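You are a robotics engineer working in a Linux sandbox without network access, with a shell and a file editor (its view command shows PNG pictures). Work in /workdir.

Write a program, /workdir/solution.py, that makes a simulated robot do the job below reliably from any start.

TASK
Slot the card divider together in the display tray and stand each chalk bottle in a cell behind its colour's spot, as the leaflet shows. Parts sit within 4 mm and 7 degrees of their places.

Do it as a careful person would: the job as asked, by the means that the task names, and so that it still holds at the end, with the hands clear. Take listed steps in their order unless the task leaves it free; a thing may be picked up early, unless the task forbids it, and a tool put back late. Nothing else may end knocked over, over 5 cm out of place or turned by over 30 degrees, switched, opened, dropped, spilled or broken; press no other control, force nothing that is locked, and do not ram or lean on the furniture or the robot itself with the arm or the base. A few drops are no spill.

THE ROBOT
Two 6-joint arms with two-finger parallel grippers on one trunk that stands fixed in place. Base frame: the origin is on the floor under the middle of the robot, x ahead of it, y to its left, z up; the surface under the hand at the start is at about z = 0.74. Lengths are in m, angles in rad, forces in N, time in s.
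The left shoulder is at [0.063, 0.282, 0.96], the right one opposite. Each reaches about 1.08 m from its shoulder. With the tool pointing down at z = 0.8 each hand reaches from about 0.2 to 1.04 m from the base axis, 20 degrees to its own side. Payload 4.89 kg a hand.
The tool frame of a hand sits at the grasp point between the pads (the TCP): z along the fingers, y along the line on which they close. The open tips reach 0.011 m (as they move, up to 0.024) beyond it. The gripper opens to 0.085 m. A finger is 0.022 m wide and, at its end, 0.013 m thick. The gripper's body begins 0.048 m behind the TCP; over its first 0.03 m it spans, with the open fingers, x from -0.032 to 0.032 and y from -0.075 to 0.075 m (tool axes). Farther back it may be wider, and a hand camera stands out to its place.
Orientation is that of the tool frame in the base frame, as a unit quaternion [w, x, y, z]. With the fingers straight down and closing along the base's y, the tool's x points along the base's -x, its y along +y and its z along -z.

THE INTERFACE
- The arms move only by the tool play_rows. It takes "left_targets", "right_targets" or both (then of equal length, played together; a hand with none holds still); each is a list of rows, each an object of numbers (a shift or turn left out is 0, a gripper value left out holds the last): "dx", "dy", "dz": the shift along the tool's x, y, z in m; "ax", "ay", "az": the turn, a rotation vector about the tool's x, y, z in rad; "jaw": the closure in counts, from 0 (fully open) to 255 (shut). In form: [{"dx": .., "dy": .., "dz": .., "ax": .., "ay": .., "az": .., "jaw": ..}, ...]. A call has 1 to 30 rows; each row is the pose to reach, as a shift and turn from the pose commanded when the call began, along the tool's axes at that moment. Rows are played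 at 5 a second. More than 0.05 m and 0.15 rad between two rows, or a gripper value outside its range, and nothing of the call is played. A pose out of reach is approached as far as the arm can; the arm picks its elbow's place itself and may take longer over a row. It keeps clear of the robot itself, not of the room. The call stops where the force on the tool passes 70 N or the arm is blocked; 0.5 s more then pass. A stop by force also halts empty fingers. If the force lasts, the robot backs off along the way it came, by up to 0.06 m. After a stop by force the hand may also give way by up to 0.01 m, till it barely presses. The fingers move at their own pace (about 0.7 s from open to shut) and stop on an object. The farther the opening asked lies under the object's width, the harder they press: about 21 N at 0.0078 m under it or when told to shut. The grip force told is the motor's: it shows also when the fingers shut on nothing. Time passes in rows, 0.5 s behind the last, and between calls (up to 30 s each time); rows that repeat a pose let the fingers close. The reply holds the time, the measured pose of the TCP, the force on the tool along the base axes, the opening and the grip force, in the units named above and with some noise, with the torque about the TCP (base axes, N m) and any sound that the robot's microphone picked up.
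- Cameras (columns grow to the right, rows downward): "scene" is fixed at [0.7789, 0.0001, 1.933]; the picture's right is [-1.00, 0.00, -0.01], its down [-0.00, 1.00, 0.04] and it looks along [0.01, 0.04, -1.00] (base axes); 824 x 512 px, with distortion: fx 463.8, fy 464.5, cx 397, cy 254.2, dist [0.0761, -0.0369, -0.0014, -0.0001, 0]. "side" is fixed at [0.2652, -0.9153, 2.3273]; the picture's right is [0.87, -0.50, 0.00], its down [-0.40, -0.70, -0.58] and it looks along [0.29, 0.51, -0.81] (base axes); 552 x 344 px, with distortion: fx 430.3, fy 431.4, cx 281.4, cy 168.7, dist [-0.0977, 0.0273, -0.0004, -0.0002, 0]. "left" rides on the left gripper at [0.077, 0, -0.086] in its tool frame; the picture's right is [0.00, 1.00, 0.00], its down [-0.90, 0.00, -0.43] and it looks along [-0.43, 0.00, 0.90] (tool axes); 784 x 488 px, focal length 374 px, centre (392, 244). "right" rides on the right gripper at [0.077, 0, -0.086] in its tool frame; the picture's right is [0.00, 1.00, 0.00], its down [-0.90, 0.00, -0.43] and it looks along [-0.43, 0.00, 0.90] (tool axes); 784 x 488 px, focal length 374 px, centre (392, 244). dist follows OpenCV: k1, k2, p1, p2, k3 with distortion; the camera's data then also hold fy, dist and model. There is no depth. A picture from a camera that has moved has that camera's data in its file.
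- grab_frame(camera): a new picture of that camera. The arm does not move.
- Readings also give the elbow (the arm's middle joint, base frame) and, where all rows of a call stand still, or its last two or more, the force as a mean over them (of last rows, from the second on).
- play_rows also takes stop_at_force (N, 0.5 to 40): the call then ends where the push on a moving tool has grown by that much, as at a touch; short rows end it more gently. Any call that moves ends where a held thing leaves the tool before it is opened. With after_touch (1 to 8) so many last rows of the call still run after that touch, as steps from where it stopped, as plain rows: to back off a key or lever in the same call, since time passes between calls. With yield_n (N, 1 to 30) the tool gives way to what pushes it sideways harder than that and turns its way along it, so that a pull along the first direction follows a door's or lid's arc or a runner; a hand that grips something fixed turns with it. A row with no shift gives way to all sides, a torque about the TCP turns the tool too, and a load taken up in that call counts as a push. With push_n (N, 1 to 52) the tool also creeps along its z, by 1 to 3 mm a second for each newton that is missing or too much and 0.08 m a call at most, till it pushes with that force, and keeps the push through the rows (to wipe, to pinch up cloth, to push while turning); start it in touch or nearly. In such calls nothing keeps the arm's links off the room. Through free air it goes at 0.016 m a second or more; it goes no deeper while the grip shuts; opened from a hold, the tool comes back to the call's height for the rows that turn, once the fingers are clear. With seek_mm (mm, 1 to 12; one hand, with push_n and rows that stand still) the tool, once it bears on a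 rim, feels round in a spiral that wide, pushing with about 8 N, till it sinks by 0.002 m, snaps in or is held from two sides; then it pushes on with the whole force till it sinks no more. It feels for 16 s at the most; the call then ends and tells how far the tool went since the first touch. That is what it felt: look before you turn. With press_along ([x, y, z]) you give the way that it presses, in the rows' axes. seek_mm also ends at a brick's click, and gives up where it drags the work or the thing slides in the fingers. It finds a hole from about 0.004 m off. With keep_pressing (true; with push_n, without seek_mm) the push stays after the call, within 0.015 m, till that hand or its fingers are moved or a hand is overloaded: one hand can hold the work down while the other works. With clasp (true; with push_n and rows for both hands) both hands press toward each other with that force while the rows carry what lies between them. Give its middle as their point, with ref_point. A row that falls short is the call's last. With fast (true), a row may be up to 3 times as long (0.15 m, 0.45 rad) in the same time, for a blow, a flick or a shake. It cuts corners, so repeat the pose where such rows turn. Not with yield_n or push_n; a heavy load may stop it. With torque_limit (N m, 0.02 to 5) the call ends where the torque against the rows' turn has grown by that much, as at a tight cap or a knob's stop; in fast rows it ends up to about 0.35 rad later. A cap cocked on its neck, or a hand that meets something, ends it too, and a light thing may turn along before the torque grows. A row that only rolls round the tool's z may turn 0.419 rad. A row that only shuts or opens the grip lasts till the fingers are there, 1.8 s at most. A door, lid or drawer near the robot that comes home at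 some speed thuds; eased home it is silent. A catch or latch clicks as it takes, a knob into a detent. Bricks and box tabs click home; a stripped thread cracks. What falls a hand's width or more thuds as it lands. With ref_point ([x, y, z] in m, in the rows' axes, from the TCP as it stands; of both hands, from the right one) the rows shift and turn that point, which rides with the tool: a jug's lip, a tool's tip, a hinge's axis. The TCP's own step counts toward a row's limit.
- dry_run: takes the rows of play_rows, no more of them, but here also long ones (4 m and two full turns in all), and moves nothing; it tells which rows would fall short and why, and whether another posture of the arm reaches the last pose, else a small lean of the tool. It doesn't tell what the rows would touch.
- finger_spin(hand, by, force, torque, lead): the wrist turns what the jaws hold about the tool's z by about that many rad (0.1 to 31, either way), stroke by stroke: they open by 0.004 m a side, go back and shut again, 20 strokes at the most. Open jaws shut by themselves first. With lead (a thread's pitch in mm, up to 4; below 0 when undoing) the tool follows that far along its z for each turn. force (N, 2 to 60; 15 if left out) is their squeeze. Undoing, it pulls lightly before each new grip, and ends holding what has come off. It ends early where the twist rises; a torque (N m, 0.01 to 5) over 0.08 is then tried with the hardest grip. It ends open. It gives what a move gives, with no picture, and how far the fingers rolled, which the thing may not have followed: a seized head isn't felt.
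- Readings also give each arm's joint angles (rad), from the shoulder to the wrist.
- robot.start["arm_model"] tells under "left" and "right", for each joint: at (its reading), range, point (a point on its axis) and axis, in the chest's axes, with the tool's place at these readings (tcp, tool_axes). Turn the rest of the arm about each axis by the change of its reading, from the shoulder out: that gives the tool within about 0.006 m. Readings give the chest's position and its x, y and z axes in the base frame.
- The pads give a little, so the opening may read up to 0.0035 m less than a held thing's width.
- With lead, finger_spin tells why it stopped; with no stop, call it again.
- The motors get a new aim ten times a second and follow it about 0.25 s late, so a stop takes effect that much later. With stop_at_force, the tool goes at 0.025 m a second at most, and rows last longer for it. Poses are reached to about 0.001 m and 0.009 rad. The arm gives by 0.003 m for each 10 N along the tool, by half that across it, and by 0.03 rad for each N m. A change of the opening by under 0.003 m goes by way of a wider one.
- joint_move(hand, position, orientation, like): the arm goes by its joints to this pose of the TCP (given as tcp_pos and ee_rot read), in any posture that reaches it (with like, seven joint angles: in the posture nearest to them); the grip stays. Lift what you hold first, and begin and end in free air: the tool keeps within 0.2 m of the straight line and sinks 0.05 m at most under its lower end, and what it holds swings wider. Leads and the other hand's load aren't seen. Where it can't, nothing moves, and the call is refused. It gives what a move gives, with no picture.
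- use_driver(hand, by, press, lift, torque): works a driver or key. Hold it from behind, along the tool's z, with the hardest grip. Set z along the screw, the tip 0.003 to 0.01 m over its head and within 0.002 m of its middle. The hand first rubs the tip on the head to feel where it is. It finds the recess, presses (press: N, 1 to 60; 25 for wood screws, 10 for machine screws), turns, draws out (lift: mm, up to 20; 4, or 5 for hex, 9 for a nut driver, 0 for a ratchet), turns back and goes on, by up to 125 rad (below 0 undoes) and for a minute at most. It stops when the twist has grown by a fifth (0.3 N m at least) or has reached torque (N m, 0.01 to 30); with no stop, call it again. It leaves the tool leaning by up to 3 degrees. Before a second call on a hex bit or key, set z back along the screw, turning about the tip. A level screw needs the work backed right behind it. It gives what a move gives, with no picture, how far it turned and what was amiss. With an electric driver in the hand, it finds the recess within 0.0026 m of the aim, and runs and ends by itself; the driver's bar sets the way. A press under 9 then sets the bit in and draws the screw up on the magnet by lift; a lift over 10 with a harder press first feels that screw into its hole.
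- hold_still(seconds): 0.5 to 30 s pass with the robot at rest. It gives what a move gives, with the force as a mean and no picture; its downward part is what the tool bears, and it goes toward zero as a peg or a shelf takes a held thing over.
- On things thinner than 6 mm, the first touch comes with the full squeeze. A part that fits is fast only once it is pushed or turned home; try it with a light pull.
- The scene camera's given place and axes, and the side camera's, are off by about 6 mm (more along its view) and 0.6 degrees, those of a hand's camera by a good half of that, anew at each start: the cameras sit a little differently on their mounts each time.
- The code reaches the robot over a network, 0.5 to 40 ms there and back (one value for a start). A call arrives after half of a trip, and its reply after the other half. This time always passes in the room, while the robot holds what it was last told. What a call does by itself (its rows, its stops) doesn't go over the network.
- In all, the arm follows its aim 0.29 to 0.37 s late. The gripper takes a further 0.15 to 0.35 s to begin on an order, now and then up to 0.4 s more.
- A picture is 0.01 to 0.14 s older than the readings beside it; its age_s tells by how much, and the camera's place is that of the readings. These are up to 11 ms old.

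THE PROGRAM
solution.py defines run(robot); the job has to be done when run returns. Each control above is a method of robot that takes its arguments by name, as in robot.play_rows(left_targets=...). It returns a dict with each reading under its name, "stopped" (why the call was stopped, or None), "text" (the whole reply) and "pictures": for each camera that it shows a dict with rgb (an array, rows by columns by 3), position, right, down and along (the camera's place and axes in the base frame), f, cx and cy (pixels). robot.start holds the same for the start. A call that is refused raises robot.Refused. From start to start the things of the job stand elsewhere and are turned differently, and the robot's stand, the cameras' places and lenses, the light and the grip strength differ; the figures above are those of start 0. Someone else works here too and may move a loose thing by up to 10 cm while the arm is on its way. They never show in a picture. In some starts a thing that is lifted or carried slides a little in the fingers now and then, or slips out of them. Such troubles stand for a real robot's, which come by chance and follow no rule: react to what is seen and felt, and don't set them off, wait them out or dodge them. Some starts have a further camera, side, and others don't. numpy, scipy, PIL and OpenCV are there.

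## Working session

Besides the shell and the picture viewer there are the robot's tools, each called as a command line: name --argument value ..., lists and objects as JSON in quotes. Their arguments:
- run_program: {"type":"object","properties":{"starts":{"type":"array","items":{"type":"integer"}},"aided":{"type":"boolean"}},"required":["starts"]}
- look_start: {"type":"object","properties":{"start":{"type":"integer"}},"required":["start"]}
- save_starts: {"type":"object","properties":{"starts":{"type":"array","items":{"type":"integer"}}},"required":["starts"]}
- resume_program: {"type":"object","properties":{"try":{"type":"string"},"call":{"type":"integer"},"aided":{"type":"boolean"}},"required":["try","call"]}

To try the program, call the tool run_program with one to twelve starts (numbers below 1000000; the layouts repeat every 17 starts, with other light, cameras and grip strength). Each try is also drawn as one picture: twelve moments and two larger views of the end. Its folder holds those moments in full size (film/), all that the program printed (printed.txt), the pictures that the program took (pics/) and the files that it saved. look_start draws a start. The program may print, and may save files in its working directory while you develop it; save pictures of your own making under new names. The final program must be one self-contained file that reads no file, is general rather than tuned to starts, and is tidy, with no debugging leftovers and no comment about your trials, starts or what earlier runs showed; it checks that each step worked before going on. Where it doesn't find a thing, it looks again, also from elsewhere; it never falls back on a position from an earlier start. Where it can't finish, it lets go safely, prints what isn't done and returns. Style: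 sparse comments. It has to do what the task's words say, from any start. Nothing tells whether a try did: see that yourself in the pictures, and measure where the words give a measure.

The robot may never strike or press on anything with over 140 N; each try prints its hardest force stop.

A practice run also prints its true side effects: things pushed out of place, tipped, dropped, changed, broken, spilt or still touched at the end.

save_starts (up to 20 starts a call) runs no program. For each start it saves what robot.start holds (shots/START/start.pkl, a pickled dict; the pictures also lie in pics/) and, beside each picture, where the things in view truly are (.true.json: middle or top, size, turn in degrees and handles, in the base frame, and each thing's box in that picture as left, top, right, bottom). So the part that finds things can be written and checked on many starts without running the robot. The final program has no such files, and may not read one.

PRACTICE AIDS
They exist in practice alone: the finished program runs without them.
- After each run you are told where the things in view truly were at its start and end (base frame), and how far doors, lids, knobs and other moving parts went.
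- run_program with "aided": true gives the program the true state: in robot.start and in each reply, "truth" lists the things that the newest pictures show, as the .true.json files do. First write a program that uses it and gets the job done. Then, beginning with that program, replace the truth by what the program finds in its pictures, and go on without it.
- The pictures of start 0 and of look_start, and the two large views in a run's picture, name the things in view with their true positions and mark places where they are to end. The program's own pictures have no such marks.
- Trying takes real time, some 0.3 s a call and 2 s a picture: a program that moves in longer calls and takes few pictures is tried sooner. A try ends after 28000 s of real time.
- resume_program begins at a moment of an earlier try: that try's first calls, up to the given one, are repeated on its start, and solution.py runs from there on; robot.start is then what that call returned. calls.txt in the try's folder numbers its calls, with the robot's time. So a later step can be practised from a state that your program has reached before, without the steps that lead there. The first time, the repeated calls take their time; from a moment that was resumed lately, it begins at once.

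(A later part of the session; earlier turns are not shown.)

run_program --starts '[0,7,9,14,16,8]' --aided true

```text
start 0: the program ran to its end; ended at 680 s after 312 calls; force stops 0; side effects: none; picture: runs/011_start0/film.png
truly, at the start (base frame, m): long divider strip middle [0.95, 0.401, 0.783], turned -74.0 degrees; short divider strip middle [0.791, 0.357, 0.783], turned -74.0 degrees; short divider strip middle [0.844, 0.372, 0.783], turned -74.0 degrees; short divider strip middle [0.897, 0.387, 0.783], turned -74.0 degrees; red chalk bottle middle [0.751, -0.365, 0.795], turned 135.0 degrees; red chalk bottle middle [0.617, -0.384, 0.795], turned -5.0 degrees; yellow chalk bottle middle [0.646, -0.158, 0.795], turned -86.0 degrees; yellow chalk bottle middle [0.963, -0.206, 0.795], turned -125.0 degrees; blue chalk bottle middle [0.875, -0.09, 0.795], turned 41.0 degrees; blue chalk bottle middle [0.819, -0.276, 0.795], turned 127.0 degrees; green chalk bottle middle [0.751, -0.159, 0.795], turned -50.0 degrees; green chalk bottle middle [0.66, -0.237, 0.795], turned -16.0 degrees; display tray middle [0.74, 0.05, 0.775], turned -90.0 degrees; grooved block middle [0.871, 0.379, 0.752], turned -74.0 degrees
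truly, at the end (base frame, m): long divider strip middle [0.74, 0.049, 0.785], turned -90.0 degrees; short divider strip middle [0.741, 0.102, 0.785], turned 0.0 degrees; short divider strip middle [0.74, 0.049, 0.785], turned 0.0 degrees; short divider strip middle [0.74, -0.004, 0.785], turned 0.0 degrees; red chalk bottle middle [0.712, 0.131, 0.805], turned 172.0 degrees; red chalk bottle middle [0.767, 0.129, 0.805], turned 34.0 degrees; yellow chalk bottle middle [0.766, 0.076, 0.805], turned -57.0 degrees; yellow chalk bottle middle [0.887, -0.227, 0.762], turned -74.0 degrees; blue chalk bottle middle [0.715, 0.022, 0.805], turned 66.0 degrees; blue chalk bottle middle [0.766, 0.022, 0.805], turned 164.0 degrees; green chalk bottle middle [0.713, -0.031, 0.805], turned -39.0 degrees; green chalk bottle middle [0.768, -0.031, 0.805], turned -5.0 degrees; grooved block middle [0.87, 0.379, 0.752], turned -74.0 degrees
LOST 561.4 call 264 fill_row/stand_in_cell [ 0.9597 -0.2055  0.9899]
OFFCELL (1, 1) None
Not finished: no yellow bottle was found. Still to place: 1 of the 8 bottles.

start 7: the program ran to its end; ended at 392 s after 185 calls; force stops 0; side effects: none; picture: runs/011_start7/film.png
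truly, at the start (base frame, m): long divider strip middle [0.9, 0.141, 0.783], turned -108.0 degrees; short divider strip middle [0.743, 0.191, 0.783], turned -108.0 degrees; short divider strip middle [0.795, 0.174, 0.783], turned -108.0 degrees; short divider strip middle [0.848, 0.157, 0.783], turned -108.0 degrees; red chalk bottle middle [0.844, -0.527, 0.795], turned 142.0 degrees; red chalk bottle middle [0.662, -0.485, 0.795], turned 9.0 degrees; yellow chalk bottle middle [0.643, -0.335, 0.795], turned -95.0 degrees; yellow chalk bottle middle [0.843, -0.4, 0.795], turned -55.0 degrees; blue chalk bottle middle [0.735, -0.319, 0.795], turned 34.0 degrees; blue chalk bottle middle [0.741, -0.4, 0.795], turned 82.0 degrees; green chalk bottle middle [0.909, -0.286, 0.795], turned 41.0 degrees; green chalk bottle middle [0.66, -0.41, 0.795], turned -43.0 degrees; grooved block middle [0.822, 0.166, 0.752], turned -108.0 degrees; display tray middle [0.74, -0.1, 0.775], turned -90.0 degrees
truly, at the end (base frame, m): long divider strip middle [0.738, -0.1, 0.785], turned -90.0 degrees; short divider strip middle [0.738, -0.046, 0.785], turned 0.0 degrees; short divider strip middle [0.738, -0.1, 0.785], turned 14.0 degrees; short divider strip middle [0.82, 0.165, 0.765], turned -108.0 degrees; red chalk bottle middle [0.844, -0.527, 0.795], turned 142.0 degrees; red chalk bottle middle [0.662, -0.485, 0.795], turned 9.0 degrees; yellow chalk bottle middle [0.643, -0.335, 0.795], turned -95.0 degrees; yellow chalk bottle middle [0.843, -0.4, 0.795], turned -55.0 degrees; blue chalk bottle middle [0.735, -0.319, 0.795], turned 34.0 degrees; blue chalk bottle middle [0.741, -0.4, 0.795], turned 82.0 degrees; green chalk bottle middle [0.909, -0.286, 0.795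], turned 41.0 degrees; green chalk bottle middle [0.66, -0.41, 0.795], turned -43.0 degrees
NUDGED set_short_strip/carry_strip/lower 3 True
NUDGED set_short_strip/carry_strip/lower 13 False
Not finished: no strip could be taken from the block. Still to place: 1 of the 4 strips and 8 of the 8 bottles.

start 9: the program ran to its end; ended at 606 s after 282 calls; force stops 0; side effects: none; picture: runs/011_start9/film.png
truly, at the start (base frame, m): long divider strip middle [0.995, 0.373, 0.783], turned -110.0 degrees; short divider strip middle [0.84, 0.428, 0.783], turned -110.0 degrees; short divider strip middle [0.892, 0.409, 0.783], turned -110.0 degrees; short divider strip middle [0.943, 0.391, 0.783], turned -110.0 degrees; red chalk bottle middle [0.883, -0.351, 0.795], turned -11.0 degrees; red chalk bottle middle [0.721, -0.35, 0.795], turned 21.0 degrees; yellow chalk bottle middle [0.759, -0.128, 0.795], turned -105.0 degrees; yellow chalk bottle middle [0.964, -0.28, 0.795], turned -116.0 degrees; blue chalk bottle middle [0.838, -0.15, 0.795], turned 37.0 degrees; blue chalk bottle middle [0.856, -0.26, 0.795], turned 111.0 degrees; green chalk bottle middle [0.988, -0.117, 0.795], turned -146.0 degrees; green chalk bottle middle [0.746, -0.267, 0.795], turned -78.0 degrees; display tray middle [0.84, 0.05, 0.775], turned -90.0 degrees
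truly, at the end (base frame, m): long divider strip middle [0.841, 0.049, 0.785], turned 90.0 degrees; short divider strip middle [0.841, 0.102, 0.785], turned 0.0 degrees; short divider strip middle [0.841, 0.049, 0.785], turned 0.0 degrees; short divider strip middle [0.841, -0.003, 0.785], turned 0.0 degrees; red chalk bottle middle [0.814, 0.129, 0.805], turned 22.0 degrees; red chalk bottle middle [0.866, 0.13, 0.805], turned 53.0 degrees; yellow chalk bottle middle [0.867, 0.076, 0.805], turned -64.0 degrees; yellow chalk bottle middle [0.813, 0.075, 0.805], turned -77.0 degrees; blue chalk bottle middle [0.866, 0.022, 0.805], turned 77.0 degrees; blue chalk bottle middle [0.814, 0.021, 0.805], turned 131.0 degrees; green chalk bottle middle [0.815, -0.032, 0.805], turned -108.0 degrees; green chalk bottle middle [0.868, -0.031, 0.805], turned -62.0 degrees; grooved block middle [0.924, 0.399, 0.752], turned -111.0 degrees
The divider is built and all bottles stand in their cells.

start 14: the program ran to its end; ended at 612 s after 292 calls; force stops 0; side effects: none; picture: runs/011_start14/film.png
truly, at the start (base frame, m): long divider strip middle [0.807, 0.271, 0.783], turned -84.0 degrees; short divider strip middle [0.643, 0.254, 0.783], turned -84.0 degrees; short divider strip middle [0.698, 0.26, 0.783], turned -84.0 degrees; short divider strip middle [0.752, 0.266, 0.783], turned -84.0 degrees; red chalk bottle middle [0.78, -0.472, 0.795], turned 178.0 degrees; red chalk bottle middle [0.646, -0.457, 0.795], turned 16.0 degrees; yellow chalk bottle middle [0.614, -0.25, 0.795], turned -92.0 degrees; yellow chalk bottle middle [0.939, -0.318, 0.795], turned -147.0 degrees; blue chalk bottle middle [0.753, -0.256, 0.795],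 turned 63.0 degrees; blue chalk bottle middle [0.839, -0.394, 0.795], turned 65.0 degrees; green chalk bottle middle [0.735, -0.342, 0.795], turned 175.0 degrees; green chalk bottle middle [0.654, -0.346, 0.795], turned -30.0 degrees; grooved block middle [0.725, 0.263, 0.752], turned -84.0 degrees; display tray middle [0.74, -0.05, 0.775], turned -90.0 degrees
truly, at the end (base frame, m): long divider strip middle [0.739, -0.051, 0.785], turned -90.0 degrees; short divider strip middle [0.739, 0.003, 0.785], turned 0.0 degrees; short divider strip middle [0.739, -0.051, 0.785], turned 1.0 degrees; short divider strip middle [0.74, -0.105, 0.785], turned 0.0 degrees; red chalk bottle middle [0.714, 0.027, 0.805], turned -142.0 degrees; red chalk bottle middle [0.766, 0.029, 0.805], turned 71.0 degrees; yellow chalk bottle middle [0.766, -0.026, 0.805], turned -77.0 degrees; yellow chalk bottle middle [0.713, -0.025, 0.805], turned -94.0 degrees; blue chalk bottle middle [0.766, -0.078, 0.805], turned 107.0 degrees; blue chalk bottle middle [0.713, -0.078, 0.805], turned 120.0 degrees; green chalk bottle middle [0.715, -0.131, 0.805], turned -167.0 degrees; green chalk bottle middle [0.766, -0.131, 0.805], turned -13.0 degrees; grooved block middle [0.723, 0.262, 0.752], turned -84.0 degrees
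OFFCELL (0, 2) [-3.7  3. ]
The divider is built and all bottles stand in their cells.

start 16: the program ran to its end; ended at 700 s after 333 calls; force stops 0; side effects: none; picture: runs/011_start16/film.png
truly, at the start (base frame, m): long divider strip middle [0.899, 0.194, 0.783], turned -68.0 degrees; short divider strip middle [0.746, 0.133, 0.783], turned -68.0 degrees; short divider strip middle [0.797, 0.153, 0.783], turned -68.0 degrees; short divider strip middle [0.848, 0.173, 0.783], turned -68.0 degrees; red chalk bottle middle [0.743, -0.529, 0.795], turned 159.0 degrees; red chalk bottle middle [0.661, -0.52, 0.795], turned 14.0 degrees; yellow chalk bottle middle [0.655, -0.333, 0.795], turned 27.0 degrees; yellow chalk bottle middle [0.878, -0.447, 0.795], turned -149.0 degrees; blue chalk bottle middle [0.743, -0.307, 0.795], turned 119.0 degrees; blue chalk bottle middle [0.733, -0.416, 0.795], turned 90.0 degrees; green chalk bottle middle [0.905, -0.302, 0.795], turned 167.0 degrees; green chalk bottle middle [0.636, -0.43, 0.795], turned -36.0 degrees; display tray middle [0.74, -0.1, 0.775], turned -90.0 degrees
truly, at the end (base frame, m): long divider strip middle [0.741, -0.101, 0.785], turned -90.0 degrees; short divider strip middle [0.741, -0.049, 0.785], turned 0.0 degrees; short divider strip middle [0.741, -0.101, 0.785], turned -5.0 degrees; short divider strip middle [0.741, -0.154, 0.785], turned 0.0 degrees; red chalk bottle middle [0.714, -0.019, 0.805], turned -159.0 degrees; red chalk bottle middle [0.768, -0.021, 0.805], turned 88.0 degrees; yellow chalk bottle middle [0.768, -0.073, 0.805], turned 51.0 degrees; yellow chalk bottle middle [0.714, -0.075, 0.805], turned -91.0 degrees; blue chalk bottle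 middle [0.714, -0.127, 0.805], turned 134.0 degrees; blue chalk bottle middle [0.764, -0.128, 0.805], turned 143.0 degrees; green chalk bottle middle [0.713, -0.181, 0.805], turned -153.0 degrees; green chalk bottle middle [0.767, -0.181, 0.805], turned -15.0 degrees
OFFCELL (0, 1) [ 2.9 -9.3]
OFFCELL (0, 0) [ 1.6 -2.3]
OFFCELL (0, 0) [ 2.6 -3.6]
NUDGED fill_row/stand_in_cell 5 True
The divider is built and all bottles stand in their cells.

start 8: the program ran to its end; ended at 644 s after 302 calls; force stops 0; side effects: none; picture: runs/011_start8/film.png
truly, at the start (base frame, m): long divider strip middle [0.919, 0.151, 0.783], turned -79.0 degrees; short divider strip middle [0.757, 0.12, 0.783], turned -79.0 degrees; short divider strip middle [0.811, 0.13, 0.783], turned -79.0 degrees; short divider strip middle [0.865, 0.141, 0.783], turned -79.0 degrees; red chalk bottle middle [0.886, -0.536, 0.795], turned 128.0 degrees; red chalk bottle middle [0.756, -0.512, 0.795], turned 19.0 degrees; yellow chalk bottle middle [0.717, -0.308, 0.795], turned -107.0 degrees; yellow chalk bottle middle [1.064, -0.362, 0.795], turned -81.0 degrees; blue chalk bottle middle [0.812, -0.33, 0.795], turned -79.0 degrees; blue chalk bottle middle [0.889, -0.444, 0.795], turned 69.0 degrees; green chalk bottle middle [0.971, -0.318, 0.795], turned -163.0 degrees; green chalk bottle middle [0.775, -0.41, 0.795], turned -69.0 degrees; grooved block middle [0.838, 0.135, 0.752], turned -79.0 degrees; display tray middle [0.84, -0.1, 0.775], turned -90.0 degrees
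truly, at the end (base frame, m): long divider strip middle [0.841, -0.099, 0.785], turned -90.0 degrees; short divider strip middle [0.841, -0.046, 0.785], turned 0.0 degrees; short divider strip middle [0.841, -0.099, 0.785], turned 0.0 degrees; short divider strip middle [0.842, -0.152, 0.785], turned 0.0 degrees; red chalk bottle middle [0.814, -0.02, 0.805], turned 164.0 degrees; red chalk bottle middle [0.866, -0.021, 0.805], turned 86.0 degrees; yellow chalk bottle middle [0.867, -0.072, 0.805], turned -91.0 degrees; yellow chalk bottle middle [0.815, -0.073, 0.805], turned -103.0 degrees; blue chalk bottle middle [0.866, -0.126, 0.805], turned -34.0 degrees; blue chalk bottle middle [0.813, -0.126, 0.805], turned 92.0 degrees; green chalk bottle middle [0.813, -0.179, 0.805], turned -123.0 degrees; green chalk bottle middle [0.866, -0.178, 0.805], turned -52.0 degrees
LOST 572.0 call 266 fill_row/stand_in_cell [ 1.0593 -0.3626  0.9809]
OFFCELL (1, 1) None
The divider is built and all bottles stand in their cells.
```

```bash
cd /workdir; ls; wc -l src/*; cat src/a_base.py src/b_view.py
```

```text
build.sh
dev
montage.py
pics
runs
shots
solution.py
src
start0
v
  117 src/a_base.py
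  216 src/b_view.py
   95 src/c_tray.py
   76 src/d_strips.py
  103 src/e_bottles.py
  185 src/g_hand.py
  447 src/h_job.py
 1239 total
"""Builds the card divider in the display tray and fills its cells with the chalk bottles."""
import itertools

import cv2
import numpy as np
from scipy.ndimage import gaussian_filter1d
from scipy.spatial.transform import Rotation

UP = np.array([0.0, 0.0, 1.0])
FLIP = np.diag([-1.0, 1.0, -1.0])
LENS = np.array([0.077, 0.0, -0.086])
LENS_AXES = np.array([[0.0, 1.0, 0.0], [-0.90259, 0.0, -0.4305], [-0.4305, 0.0, 0.90259]])

TABLE = 0.74
RIM = 0.804
TRAY_DEPTH = 0.054
TRAY_HALF = np.array([0.052, 0.105])
WALL = 0.003
PITCH = 0.053
CARD = 0.003
STRIP_HEIGHT = 0.07
LONG, SHORT = 0.207, 0.101
GROOVES = (0.0825, -0.0825, -0.0275, 0.0275)
GROOVE_FLOOR = 0.008
BLOCK = np.array([0.22, 0.12, 0.024])
BODY = 0.0225
# A bottle's coloured parts, as (height, radius).
HEEL = ((0.0, 0.0215), (0.022, BODY))
SHOULDER = ((0.052, BODY), (0.0705, BODY), (0.085, 0.012))
CAP = ((0.088, 0.0132), (0.1105, 0.0132))
CIRCLE = np.array([(np.cos(a), np.sin(a)) for a in np.linspace(0, 2 * np.pi, 24, endpoint=False)])
COLOURS = ("red", "yellow", "blue", "green")

# Grasps are planned for a point on the pads, this far beyond the TCP.
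PAD = 0.012
STRIP_BITE = 0.009
CAP_BITE = 0.099
BODY_BITE = 0.058
CARRY = 0.99


def rot(vector):
    return Rotation.from_rotvec(vector).as_matrix()


def rotvec(matrix):
    return Rotation.from_matrix(matrix).as_rotvec()


def unit(v):
    return v / np.maximum(np.linalg.norm(v, axis=-1, keepdims=True), 1e-12)


def wrap(degrees):
    return (degrees + 180) % 360 - 180


def flat(yaw):
    return np.array([np.cos(np.radians(yaw)), np.sin(np.radians(yaw)), 0.0])


def heading(v):
    return np.degrees(np.arctan2(v[1], v[0]))


def turn(yaw):
    return rot(UP * np.radians(yaw))


def at_height(p, z):
    return np.array([p[0], p[1], z])


def box(low, high):
    return np.array(list(itertools.product(*zip(low, high))), float)


BLEND = np.array([np.kron(np.kron([1 - i, i], [1 - j, j]), [1 - k, k])
                  for i, j, k in itertools.product((0, 0.5, 1), repeat=3)])


def tool(yaw=0.0, lean=0.0, roll=0.0):
    """Tool axes: straight down at zero, the fingers pointing towards yaw when leaning."""
    return Rotation.from_euler("ZYX", [yaw, -lean, roll], degrees=True).as_matrix() @ FLIP


def tool_angles(axes):
    return Rotation.from_matrix(axes @ FLIP).as_euler("ZYX", degrees=True) * [1, -1, 1]


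def tcp_for(point, axes):
    return point - PAD * axes[:, 2]


def tip_reach(width):
    return 0.011 + 0.013 * np.sqrt(max(0.0, 1 - (width / 0.0856) ** 2))


def finger_boxes(width):
    """Corners of the pads and the links behind them, in the tool frame."""
    tip, y = tip_reach(width), width / 2
    parts = [box([-0.011, y, tip - 0.038], [0.011, y + 0.014, tip]),
             box([-0.014, y, tip - 0.05], [0.014, y + 0.021, tip - 0.034]),
             box([-0.02, y - 0.004, tip - 0.07], [0.02, y + 0.022, tip - 0.046]),
             box([-0.008, y, tip - 0.062], [0.008, y + 0.04, tip - 0.041]),
             box([-0.015, 0.0, -0.06], [0.015, 0.075, -0.05])]
    return parts + [part * [1, -1, 1] for part in parts]




def hand_points(tcp, axes, width):
    """Points on the fingers, the camera, the gripper's body and the wrist."""
    camera = LENS + box([-0.023, -0.023, -0.028], [0.023, 0.023, 0.002]) @ LENS_AXES
    parts = np.array(finger_boxes(width)[:-1] + [camera, box([-0.036, -0.04, -0.15], [0.036, 0.04, -0.05]),
                                                 box([-0.05, -0.05, -0.3], [0.05, 0.05, -0.15])])
    return tcp + (BLEND @ parts).reshape(-1, 3) @ axes.T
# Hue as the angle of (log red/green, log blue/green), its leeway, and the least and most chroma.
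PAINTS = {"red": (-3, 20, 0.5, 9), "yellow": (-80, 11, 0.65, 9), "green": (-147, 25, 0.35, 9),
          "blue": (127, 25, 0.4, 9), "brown": (-55, 13, 0.22, 0.9)}
OPPONENTS = {"red": (1, -0.5, -0.5), "yellow": (0.5, 0.5, -1), "green": (-0.7, 1, -0.3),
             "blue": (-0.7, -0.3, 1), "brown": (1, 0, -1)}


def camera_axes(picture):
    return Rotation.from_matrix(np.array([picture[k] for k in ("right", "down", "along")], float)).as_matrix()


class View:
    """A hand camera's picture, taken at a tool pose; mount is the camera's offset from its given place."""

    def __init__(self, picture, tcp, axes, width, mount=None):
        self.tcp, self.tool_axes, self.width = tcp, axes, width
        self.focal = picture["f"]
        self.middle = np.array([picture["cx"], picture["cy"]]) - 0.5
        rgb = np.asarray(picture["rgb"])
        self.shape = rgb.shape[:2]
        self.set_mount(np.zeros(6) if mount is None else mount)
        hidden = self.render([tcp + part @ axes.T for part in finger_boxes(width)])
        grow = 25 if mount is None else 7
        self.free = cv2.dilate(hidden.astype(np.uint8), np.ones((grow, grow), np.uint8)) == 0
        self._balance(cv2.GaussianBlur(rgb.astype(np.float32), (0, 0), 0.7))
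        light = self.rgb @ np.array([0.3, 0.4, 0.3], np.float32)
        self.cache = {"light": light, "shade": 40 * np.log(light + 10)}

    def set_mount(self, mount):
        self.mount = np.array(mount)
        self.place = self.tcp + self.tool_axes @ (LENS + mount[:3])
        self.axes = rot(mount[3:]) @ LENS_AXES @ self.tool_axes.T

    def _balance(self, rgb):
        some = np.log(rgb[::4, ::4][self.free[::4, ::4]] + 6)
        some = some[some[:, 1] > np.log(35)] if (some[:, 1] > np.log(35)).any() else some
        tint, cast = some - some[:, 1:2], np.zeros(3)
        for radius in (0.28, 0.15, 0.08):
            grey = np.linalg.norm(tint - cast, axis=1) < radius
            if grey.sum() > 100:
                cast = np.median(tint[grey], axis=0)
        self.rgb = rgb * (np.exp(-cast) * 110 / np.exp(np.median(some[:, 1]))).astype(np.float32)

    def channel(self, name):
        if name not in self.cache:
            self.cache[name] = self.rgb @ np.array(OPPONENTS[name], np.float32)
        return self.cache[name]

    def mask(self, paint):
        if "hue" not in self.cache:
            log = np.log(cv2.GaussianBlur(self.rgb, (0, 0), 0.8) + 6)
            a, b = log[..., 0] - log[..., 1], log[..., 2] - log[..., 1]
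            self.cache["hue"] = np.degrees(np.arctan2(b, a)), np.hypot(a, b)
        if ("mask", paint) not in self.cache:
            hue, chroma = self.cache["hue"]
            aim, leeway, least, most = PAINTS[paint]
            found = (np.abs(wrap(hue - aim)) < leeway) & (chroma > least) & (chroma < most) & self.free
            speck = np.ones((3, 3), np.uint8)
            self.cache["mask", paint] = cv2.morphologyEx(found.astype(np.uint8), cv2.MORPH_OPEN, speck) > 0
        return self.cache["mask", paint]

    def votes(self, paint):
        """1 where the colour shows, -1 where it doesn't, 0 where another bottle or a finger may hide it."""
        if ("votes", paint) not in self.cache:
            others = np.any([self.mask(other) for other in COLOURS if other != paint], axis=0)
            votes = np.where(self.mask(paint), 1.0, np.where(others | ~self.free, 0.0, -1.0))
            self.cache["votes", paint] = cv2.GaussianBlur(votes.astype(np.float32), (0, 0), 1.5)
        return self.cache["votes", paint]

    def pixel(self, points):
        local = (np.asarray(points) - self.place) @ self.axes.T
        return local[..., :2] / np.maximum(local[..., 2:], 0.005) * self.focal + self.middle

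    def rays(self, pixels):
        xy = (np.asarray(pixels, float) - self.middle) / self.focal
        return unit(np.concatenate([xy, np.ones_like(xy[..., :1])], axis=-1) @ self.axes)

    def on_level(self, pixels, z):
        rays = self.rays(pixels)
        return self.place + rays * (z - self.place[2]) / np.minimum(rays[..., 2:], -1e-3)

    def sees(self, points, border=3):
        u, v = np.moveaxis(np.rint(self.pixel(points)).astype(int), -1, 0)
        rows, columns = self.shape
        inside = (u >= border) & (u < columns - border) & (v >= border) & (v < rows - border)
        return inside & self.free[np.clip(v, 0, rows - 1), np.clip(u, 0, columns - 1)]

    def sample(self, image, pixels):
        pixels = np.asarray(pixels, np.float32)
        grid = pixels.reshape(len(pixels), -1, 2)
        values = cv2.remap(np.asarray(image, np.float32), grid, None, cv2.INTER_LINEAR, borderMode=cv2.BORDER_REPLICATE)
        return values.reshape(pixels.shape[:-1])

    def render(self, bodies, shrink=1, window=None):
        """The silhouette of convex bodies, each given by its corners."""
        left, top, right, bottom = window or (0, 0, -(-self.shape[1] // shrink), -(-self.shape[0] // shrink))
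        image = np.zeros((bottom - top, right - left), np.uint8)
        for corners in bodies:
            pixels = np.clip(self.pixel(corners) / shrink - (left, top), -4000, 4000)
            cv2.fillConvexPoly(image, cv2.convexHull(np.rint(pixels * 16).astype(np.int32)), 1, shift=4)
        return image > 0

    def blobs(self, paint, least_area, z, bridge=1):
        """Patches of a colour, each with its pixels and where they would lie at height z."""
        mask = self.mask(paint)
        count, labels = cv2.connectedComponents(cv2.dilate(mask.astype(np.uint8), np.ones((bridge, bridge), np.uint8)))
        labels[~mask] = 0
        found = []
        for label in np.flatnonzero(np.bincount(labels.ravel(), minlength=count) > 20):
            if label:
                pixels = np.argwhere(labels == label)[:, ::-1]
                points = self.on_level(pixels, z)
                middle = np.median(points, axis=0)
                area = len(pixels) * (np.linalg.norm(middle - self.place) / self.focal) ** 2
                if area > least_area and 0.4 < middle[0] < 1.35 and abs(middle[1]) < 0.9:
                    found.append((labels == label, points))
        return found


class Edge:
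    """Model points on an edge, with the channel that is higher towards the inner points."""

    def __init__(self, view, points, tangents, inner, channel, usable=True):
        self.view, self.channel = view, channel
        self.pixels = view.pixel(points)
        self.points, self.tangents, self.inner, self.usable = points, tangents, inner, usable

    def response(self, grid, along, normals):
        image = self.view.channel(self.channel)
        ahead, behind = (np.mean([self.view.sample(image, grid + (k * along + side * normals)[:, None])
                                  for k in (-1.5, 0, 1.5)], axis=0) for side in (0.5, -0.5))
        return (ahead - behind - 1.5) / 4

    def search(self, reach):
        """Where the edge lies near each point, its normal, how clear it is and whether it should show."""
        view = self.view
        along = unit(view.pixel(self.points + 1e-4 * self.tangents) - self.pixels)
        normals = along[:, ::-1] * [1, -1]
        normals *= np.where(np.sum(normals * (view.pixel(self.inner) - self.pixels), axis=1) < 0, -1, 1)[:, None]
        steps = np.arange(-reach - 0.5, reach + 0.51, 0.5)
        value = self.response(self.pixels[:, None] + steps[:, None] * normals[:, None], along, normals)
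        peaks = (value[:, 1:-1] >= value[:, :-2]) & (value[:, 1:-1] >= value[:, 2:])
        score = value[:, 1:-1] * peaks * np.exp(-0.5 * (steps[1:-1] / reach) ** 2)
        best, rows = score.argmax(axis=1) + 1, np.arange(len(value))
        before, top, after = (value[rows, best + k] for k in (-1, 0, 1))
        offset = steps[best] + 0.25 * np.clip((before - after) / np.minimum(before - 2 * top + after, -1e-6), -1, 1)
        wanted = view.sees(self.points) & self.usable
        weight = np.clip(top, 0, 1) * (score.max(axis=1) > 0) * wanted
        return self.pixels + offset[:, None] * normals, normals, weight, wanted


class Crest(Edge):
    """Points a millimetre apart along a card's cut edge, which is known by its stripes."""

    def response(self, grid, along, normals):
        view = self.view
        width = np.abs(np.sum((view.pixel(self.inner) - self.pixels) * normals, axis=1))
        shade = np.mean([view.sample(view.channel("shade"), grid + (k * width[:, None] * normals)[:, None])
                         for k in np.linspace(-0.4, 0.4, 5)], axis=0) / 40
        ripple = gaussian_filter1d(shade, 0.6, axis=0) - gaussian_filter1d(shade, 2.5, axis=0)
        seen = (view.sees(self.points) & self.usable)[:, None]
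        energy = gaussian_filter1d(np.minimum(np.abs(ripple), 0.15) * seen, 6, axis=0)
        return (energy - 0.015) / 0.02


def line(a, b, count, trim=0.04):
    points = a + np.linspace(trim, 1 - trim, count)[:, None] * (b - a)
    return points, np.tile(unit(b - a), (count, 1))


def fit_edges(model, guess, spread, reaches):
    """Moves the parameters till model(parameters) lies on the pictures' edges.

    Gives the parameters, their standard errors and the share of the visible edge points that agree.
    """
    guess, spread = np.array(guess, float), np.array(spread, float)
    x = guess.copy()
    for reach in reaches:
        marks, normals, weight, wanted = (np.concatenate(part) for part in zip(*[e.search(reach) for e in model(x)]))

        def misses(at):
            return np.sum((np.concatenate([e.pixels for e in model(at)]) - marks) * normals, axis=1)

        start = misses(x)
        slopes = np.stack([(misses(x + 0.01 * step) - start) / 0.01 for step in np.diag(spread)], axis=1)
        change, miss = np.zeros(len(x)), start
        for scale in np.geomspace(reach, max(0.5, reach / 6), 6):
            trust = weight / (1 + (miss / scale) ** 2) ** 2
            normal = slopes.T @ (slopes * trust[:, None]) + np.eye(len(x))
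            change = -np.linalg.solve(normal, slopes.T @ (trust * start) + (x - guess) / spread)
            miss = start + slopes @ change
        x = x + change * spread
    agreeing = np.sum((np.abs(miss) < 1.2) & (weight > 0.1)) / max(wanted.sum(), 12)
    return x, np.sqrt(np.diag(np.linalg.inv(normal))) * spread, agreeing


def climb(score, start, steps, halvings=3):
    x, steps = np.array(start, float), np.array(steps, float)
    best = score(x)
    for _ in range(halvings + 1):
        for _ in range(25):
            before = best
            for step in np.vstack([np.diag(steps), -np.diag(steps)]):
                value = score(x + step)
                if value > best:
                    x, best = x + step, value
            if best == before:
                break
        steps = steps / 2
    return best, x


def overlap(a, b):
    return np.count_nonzero(a & b) / max(np.count_nonzero(a | b), 1)
```

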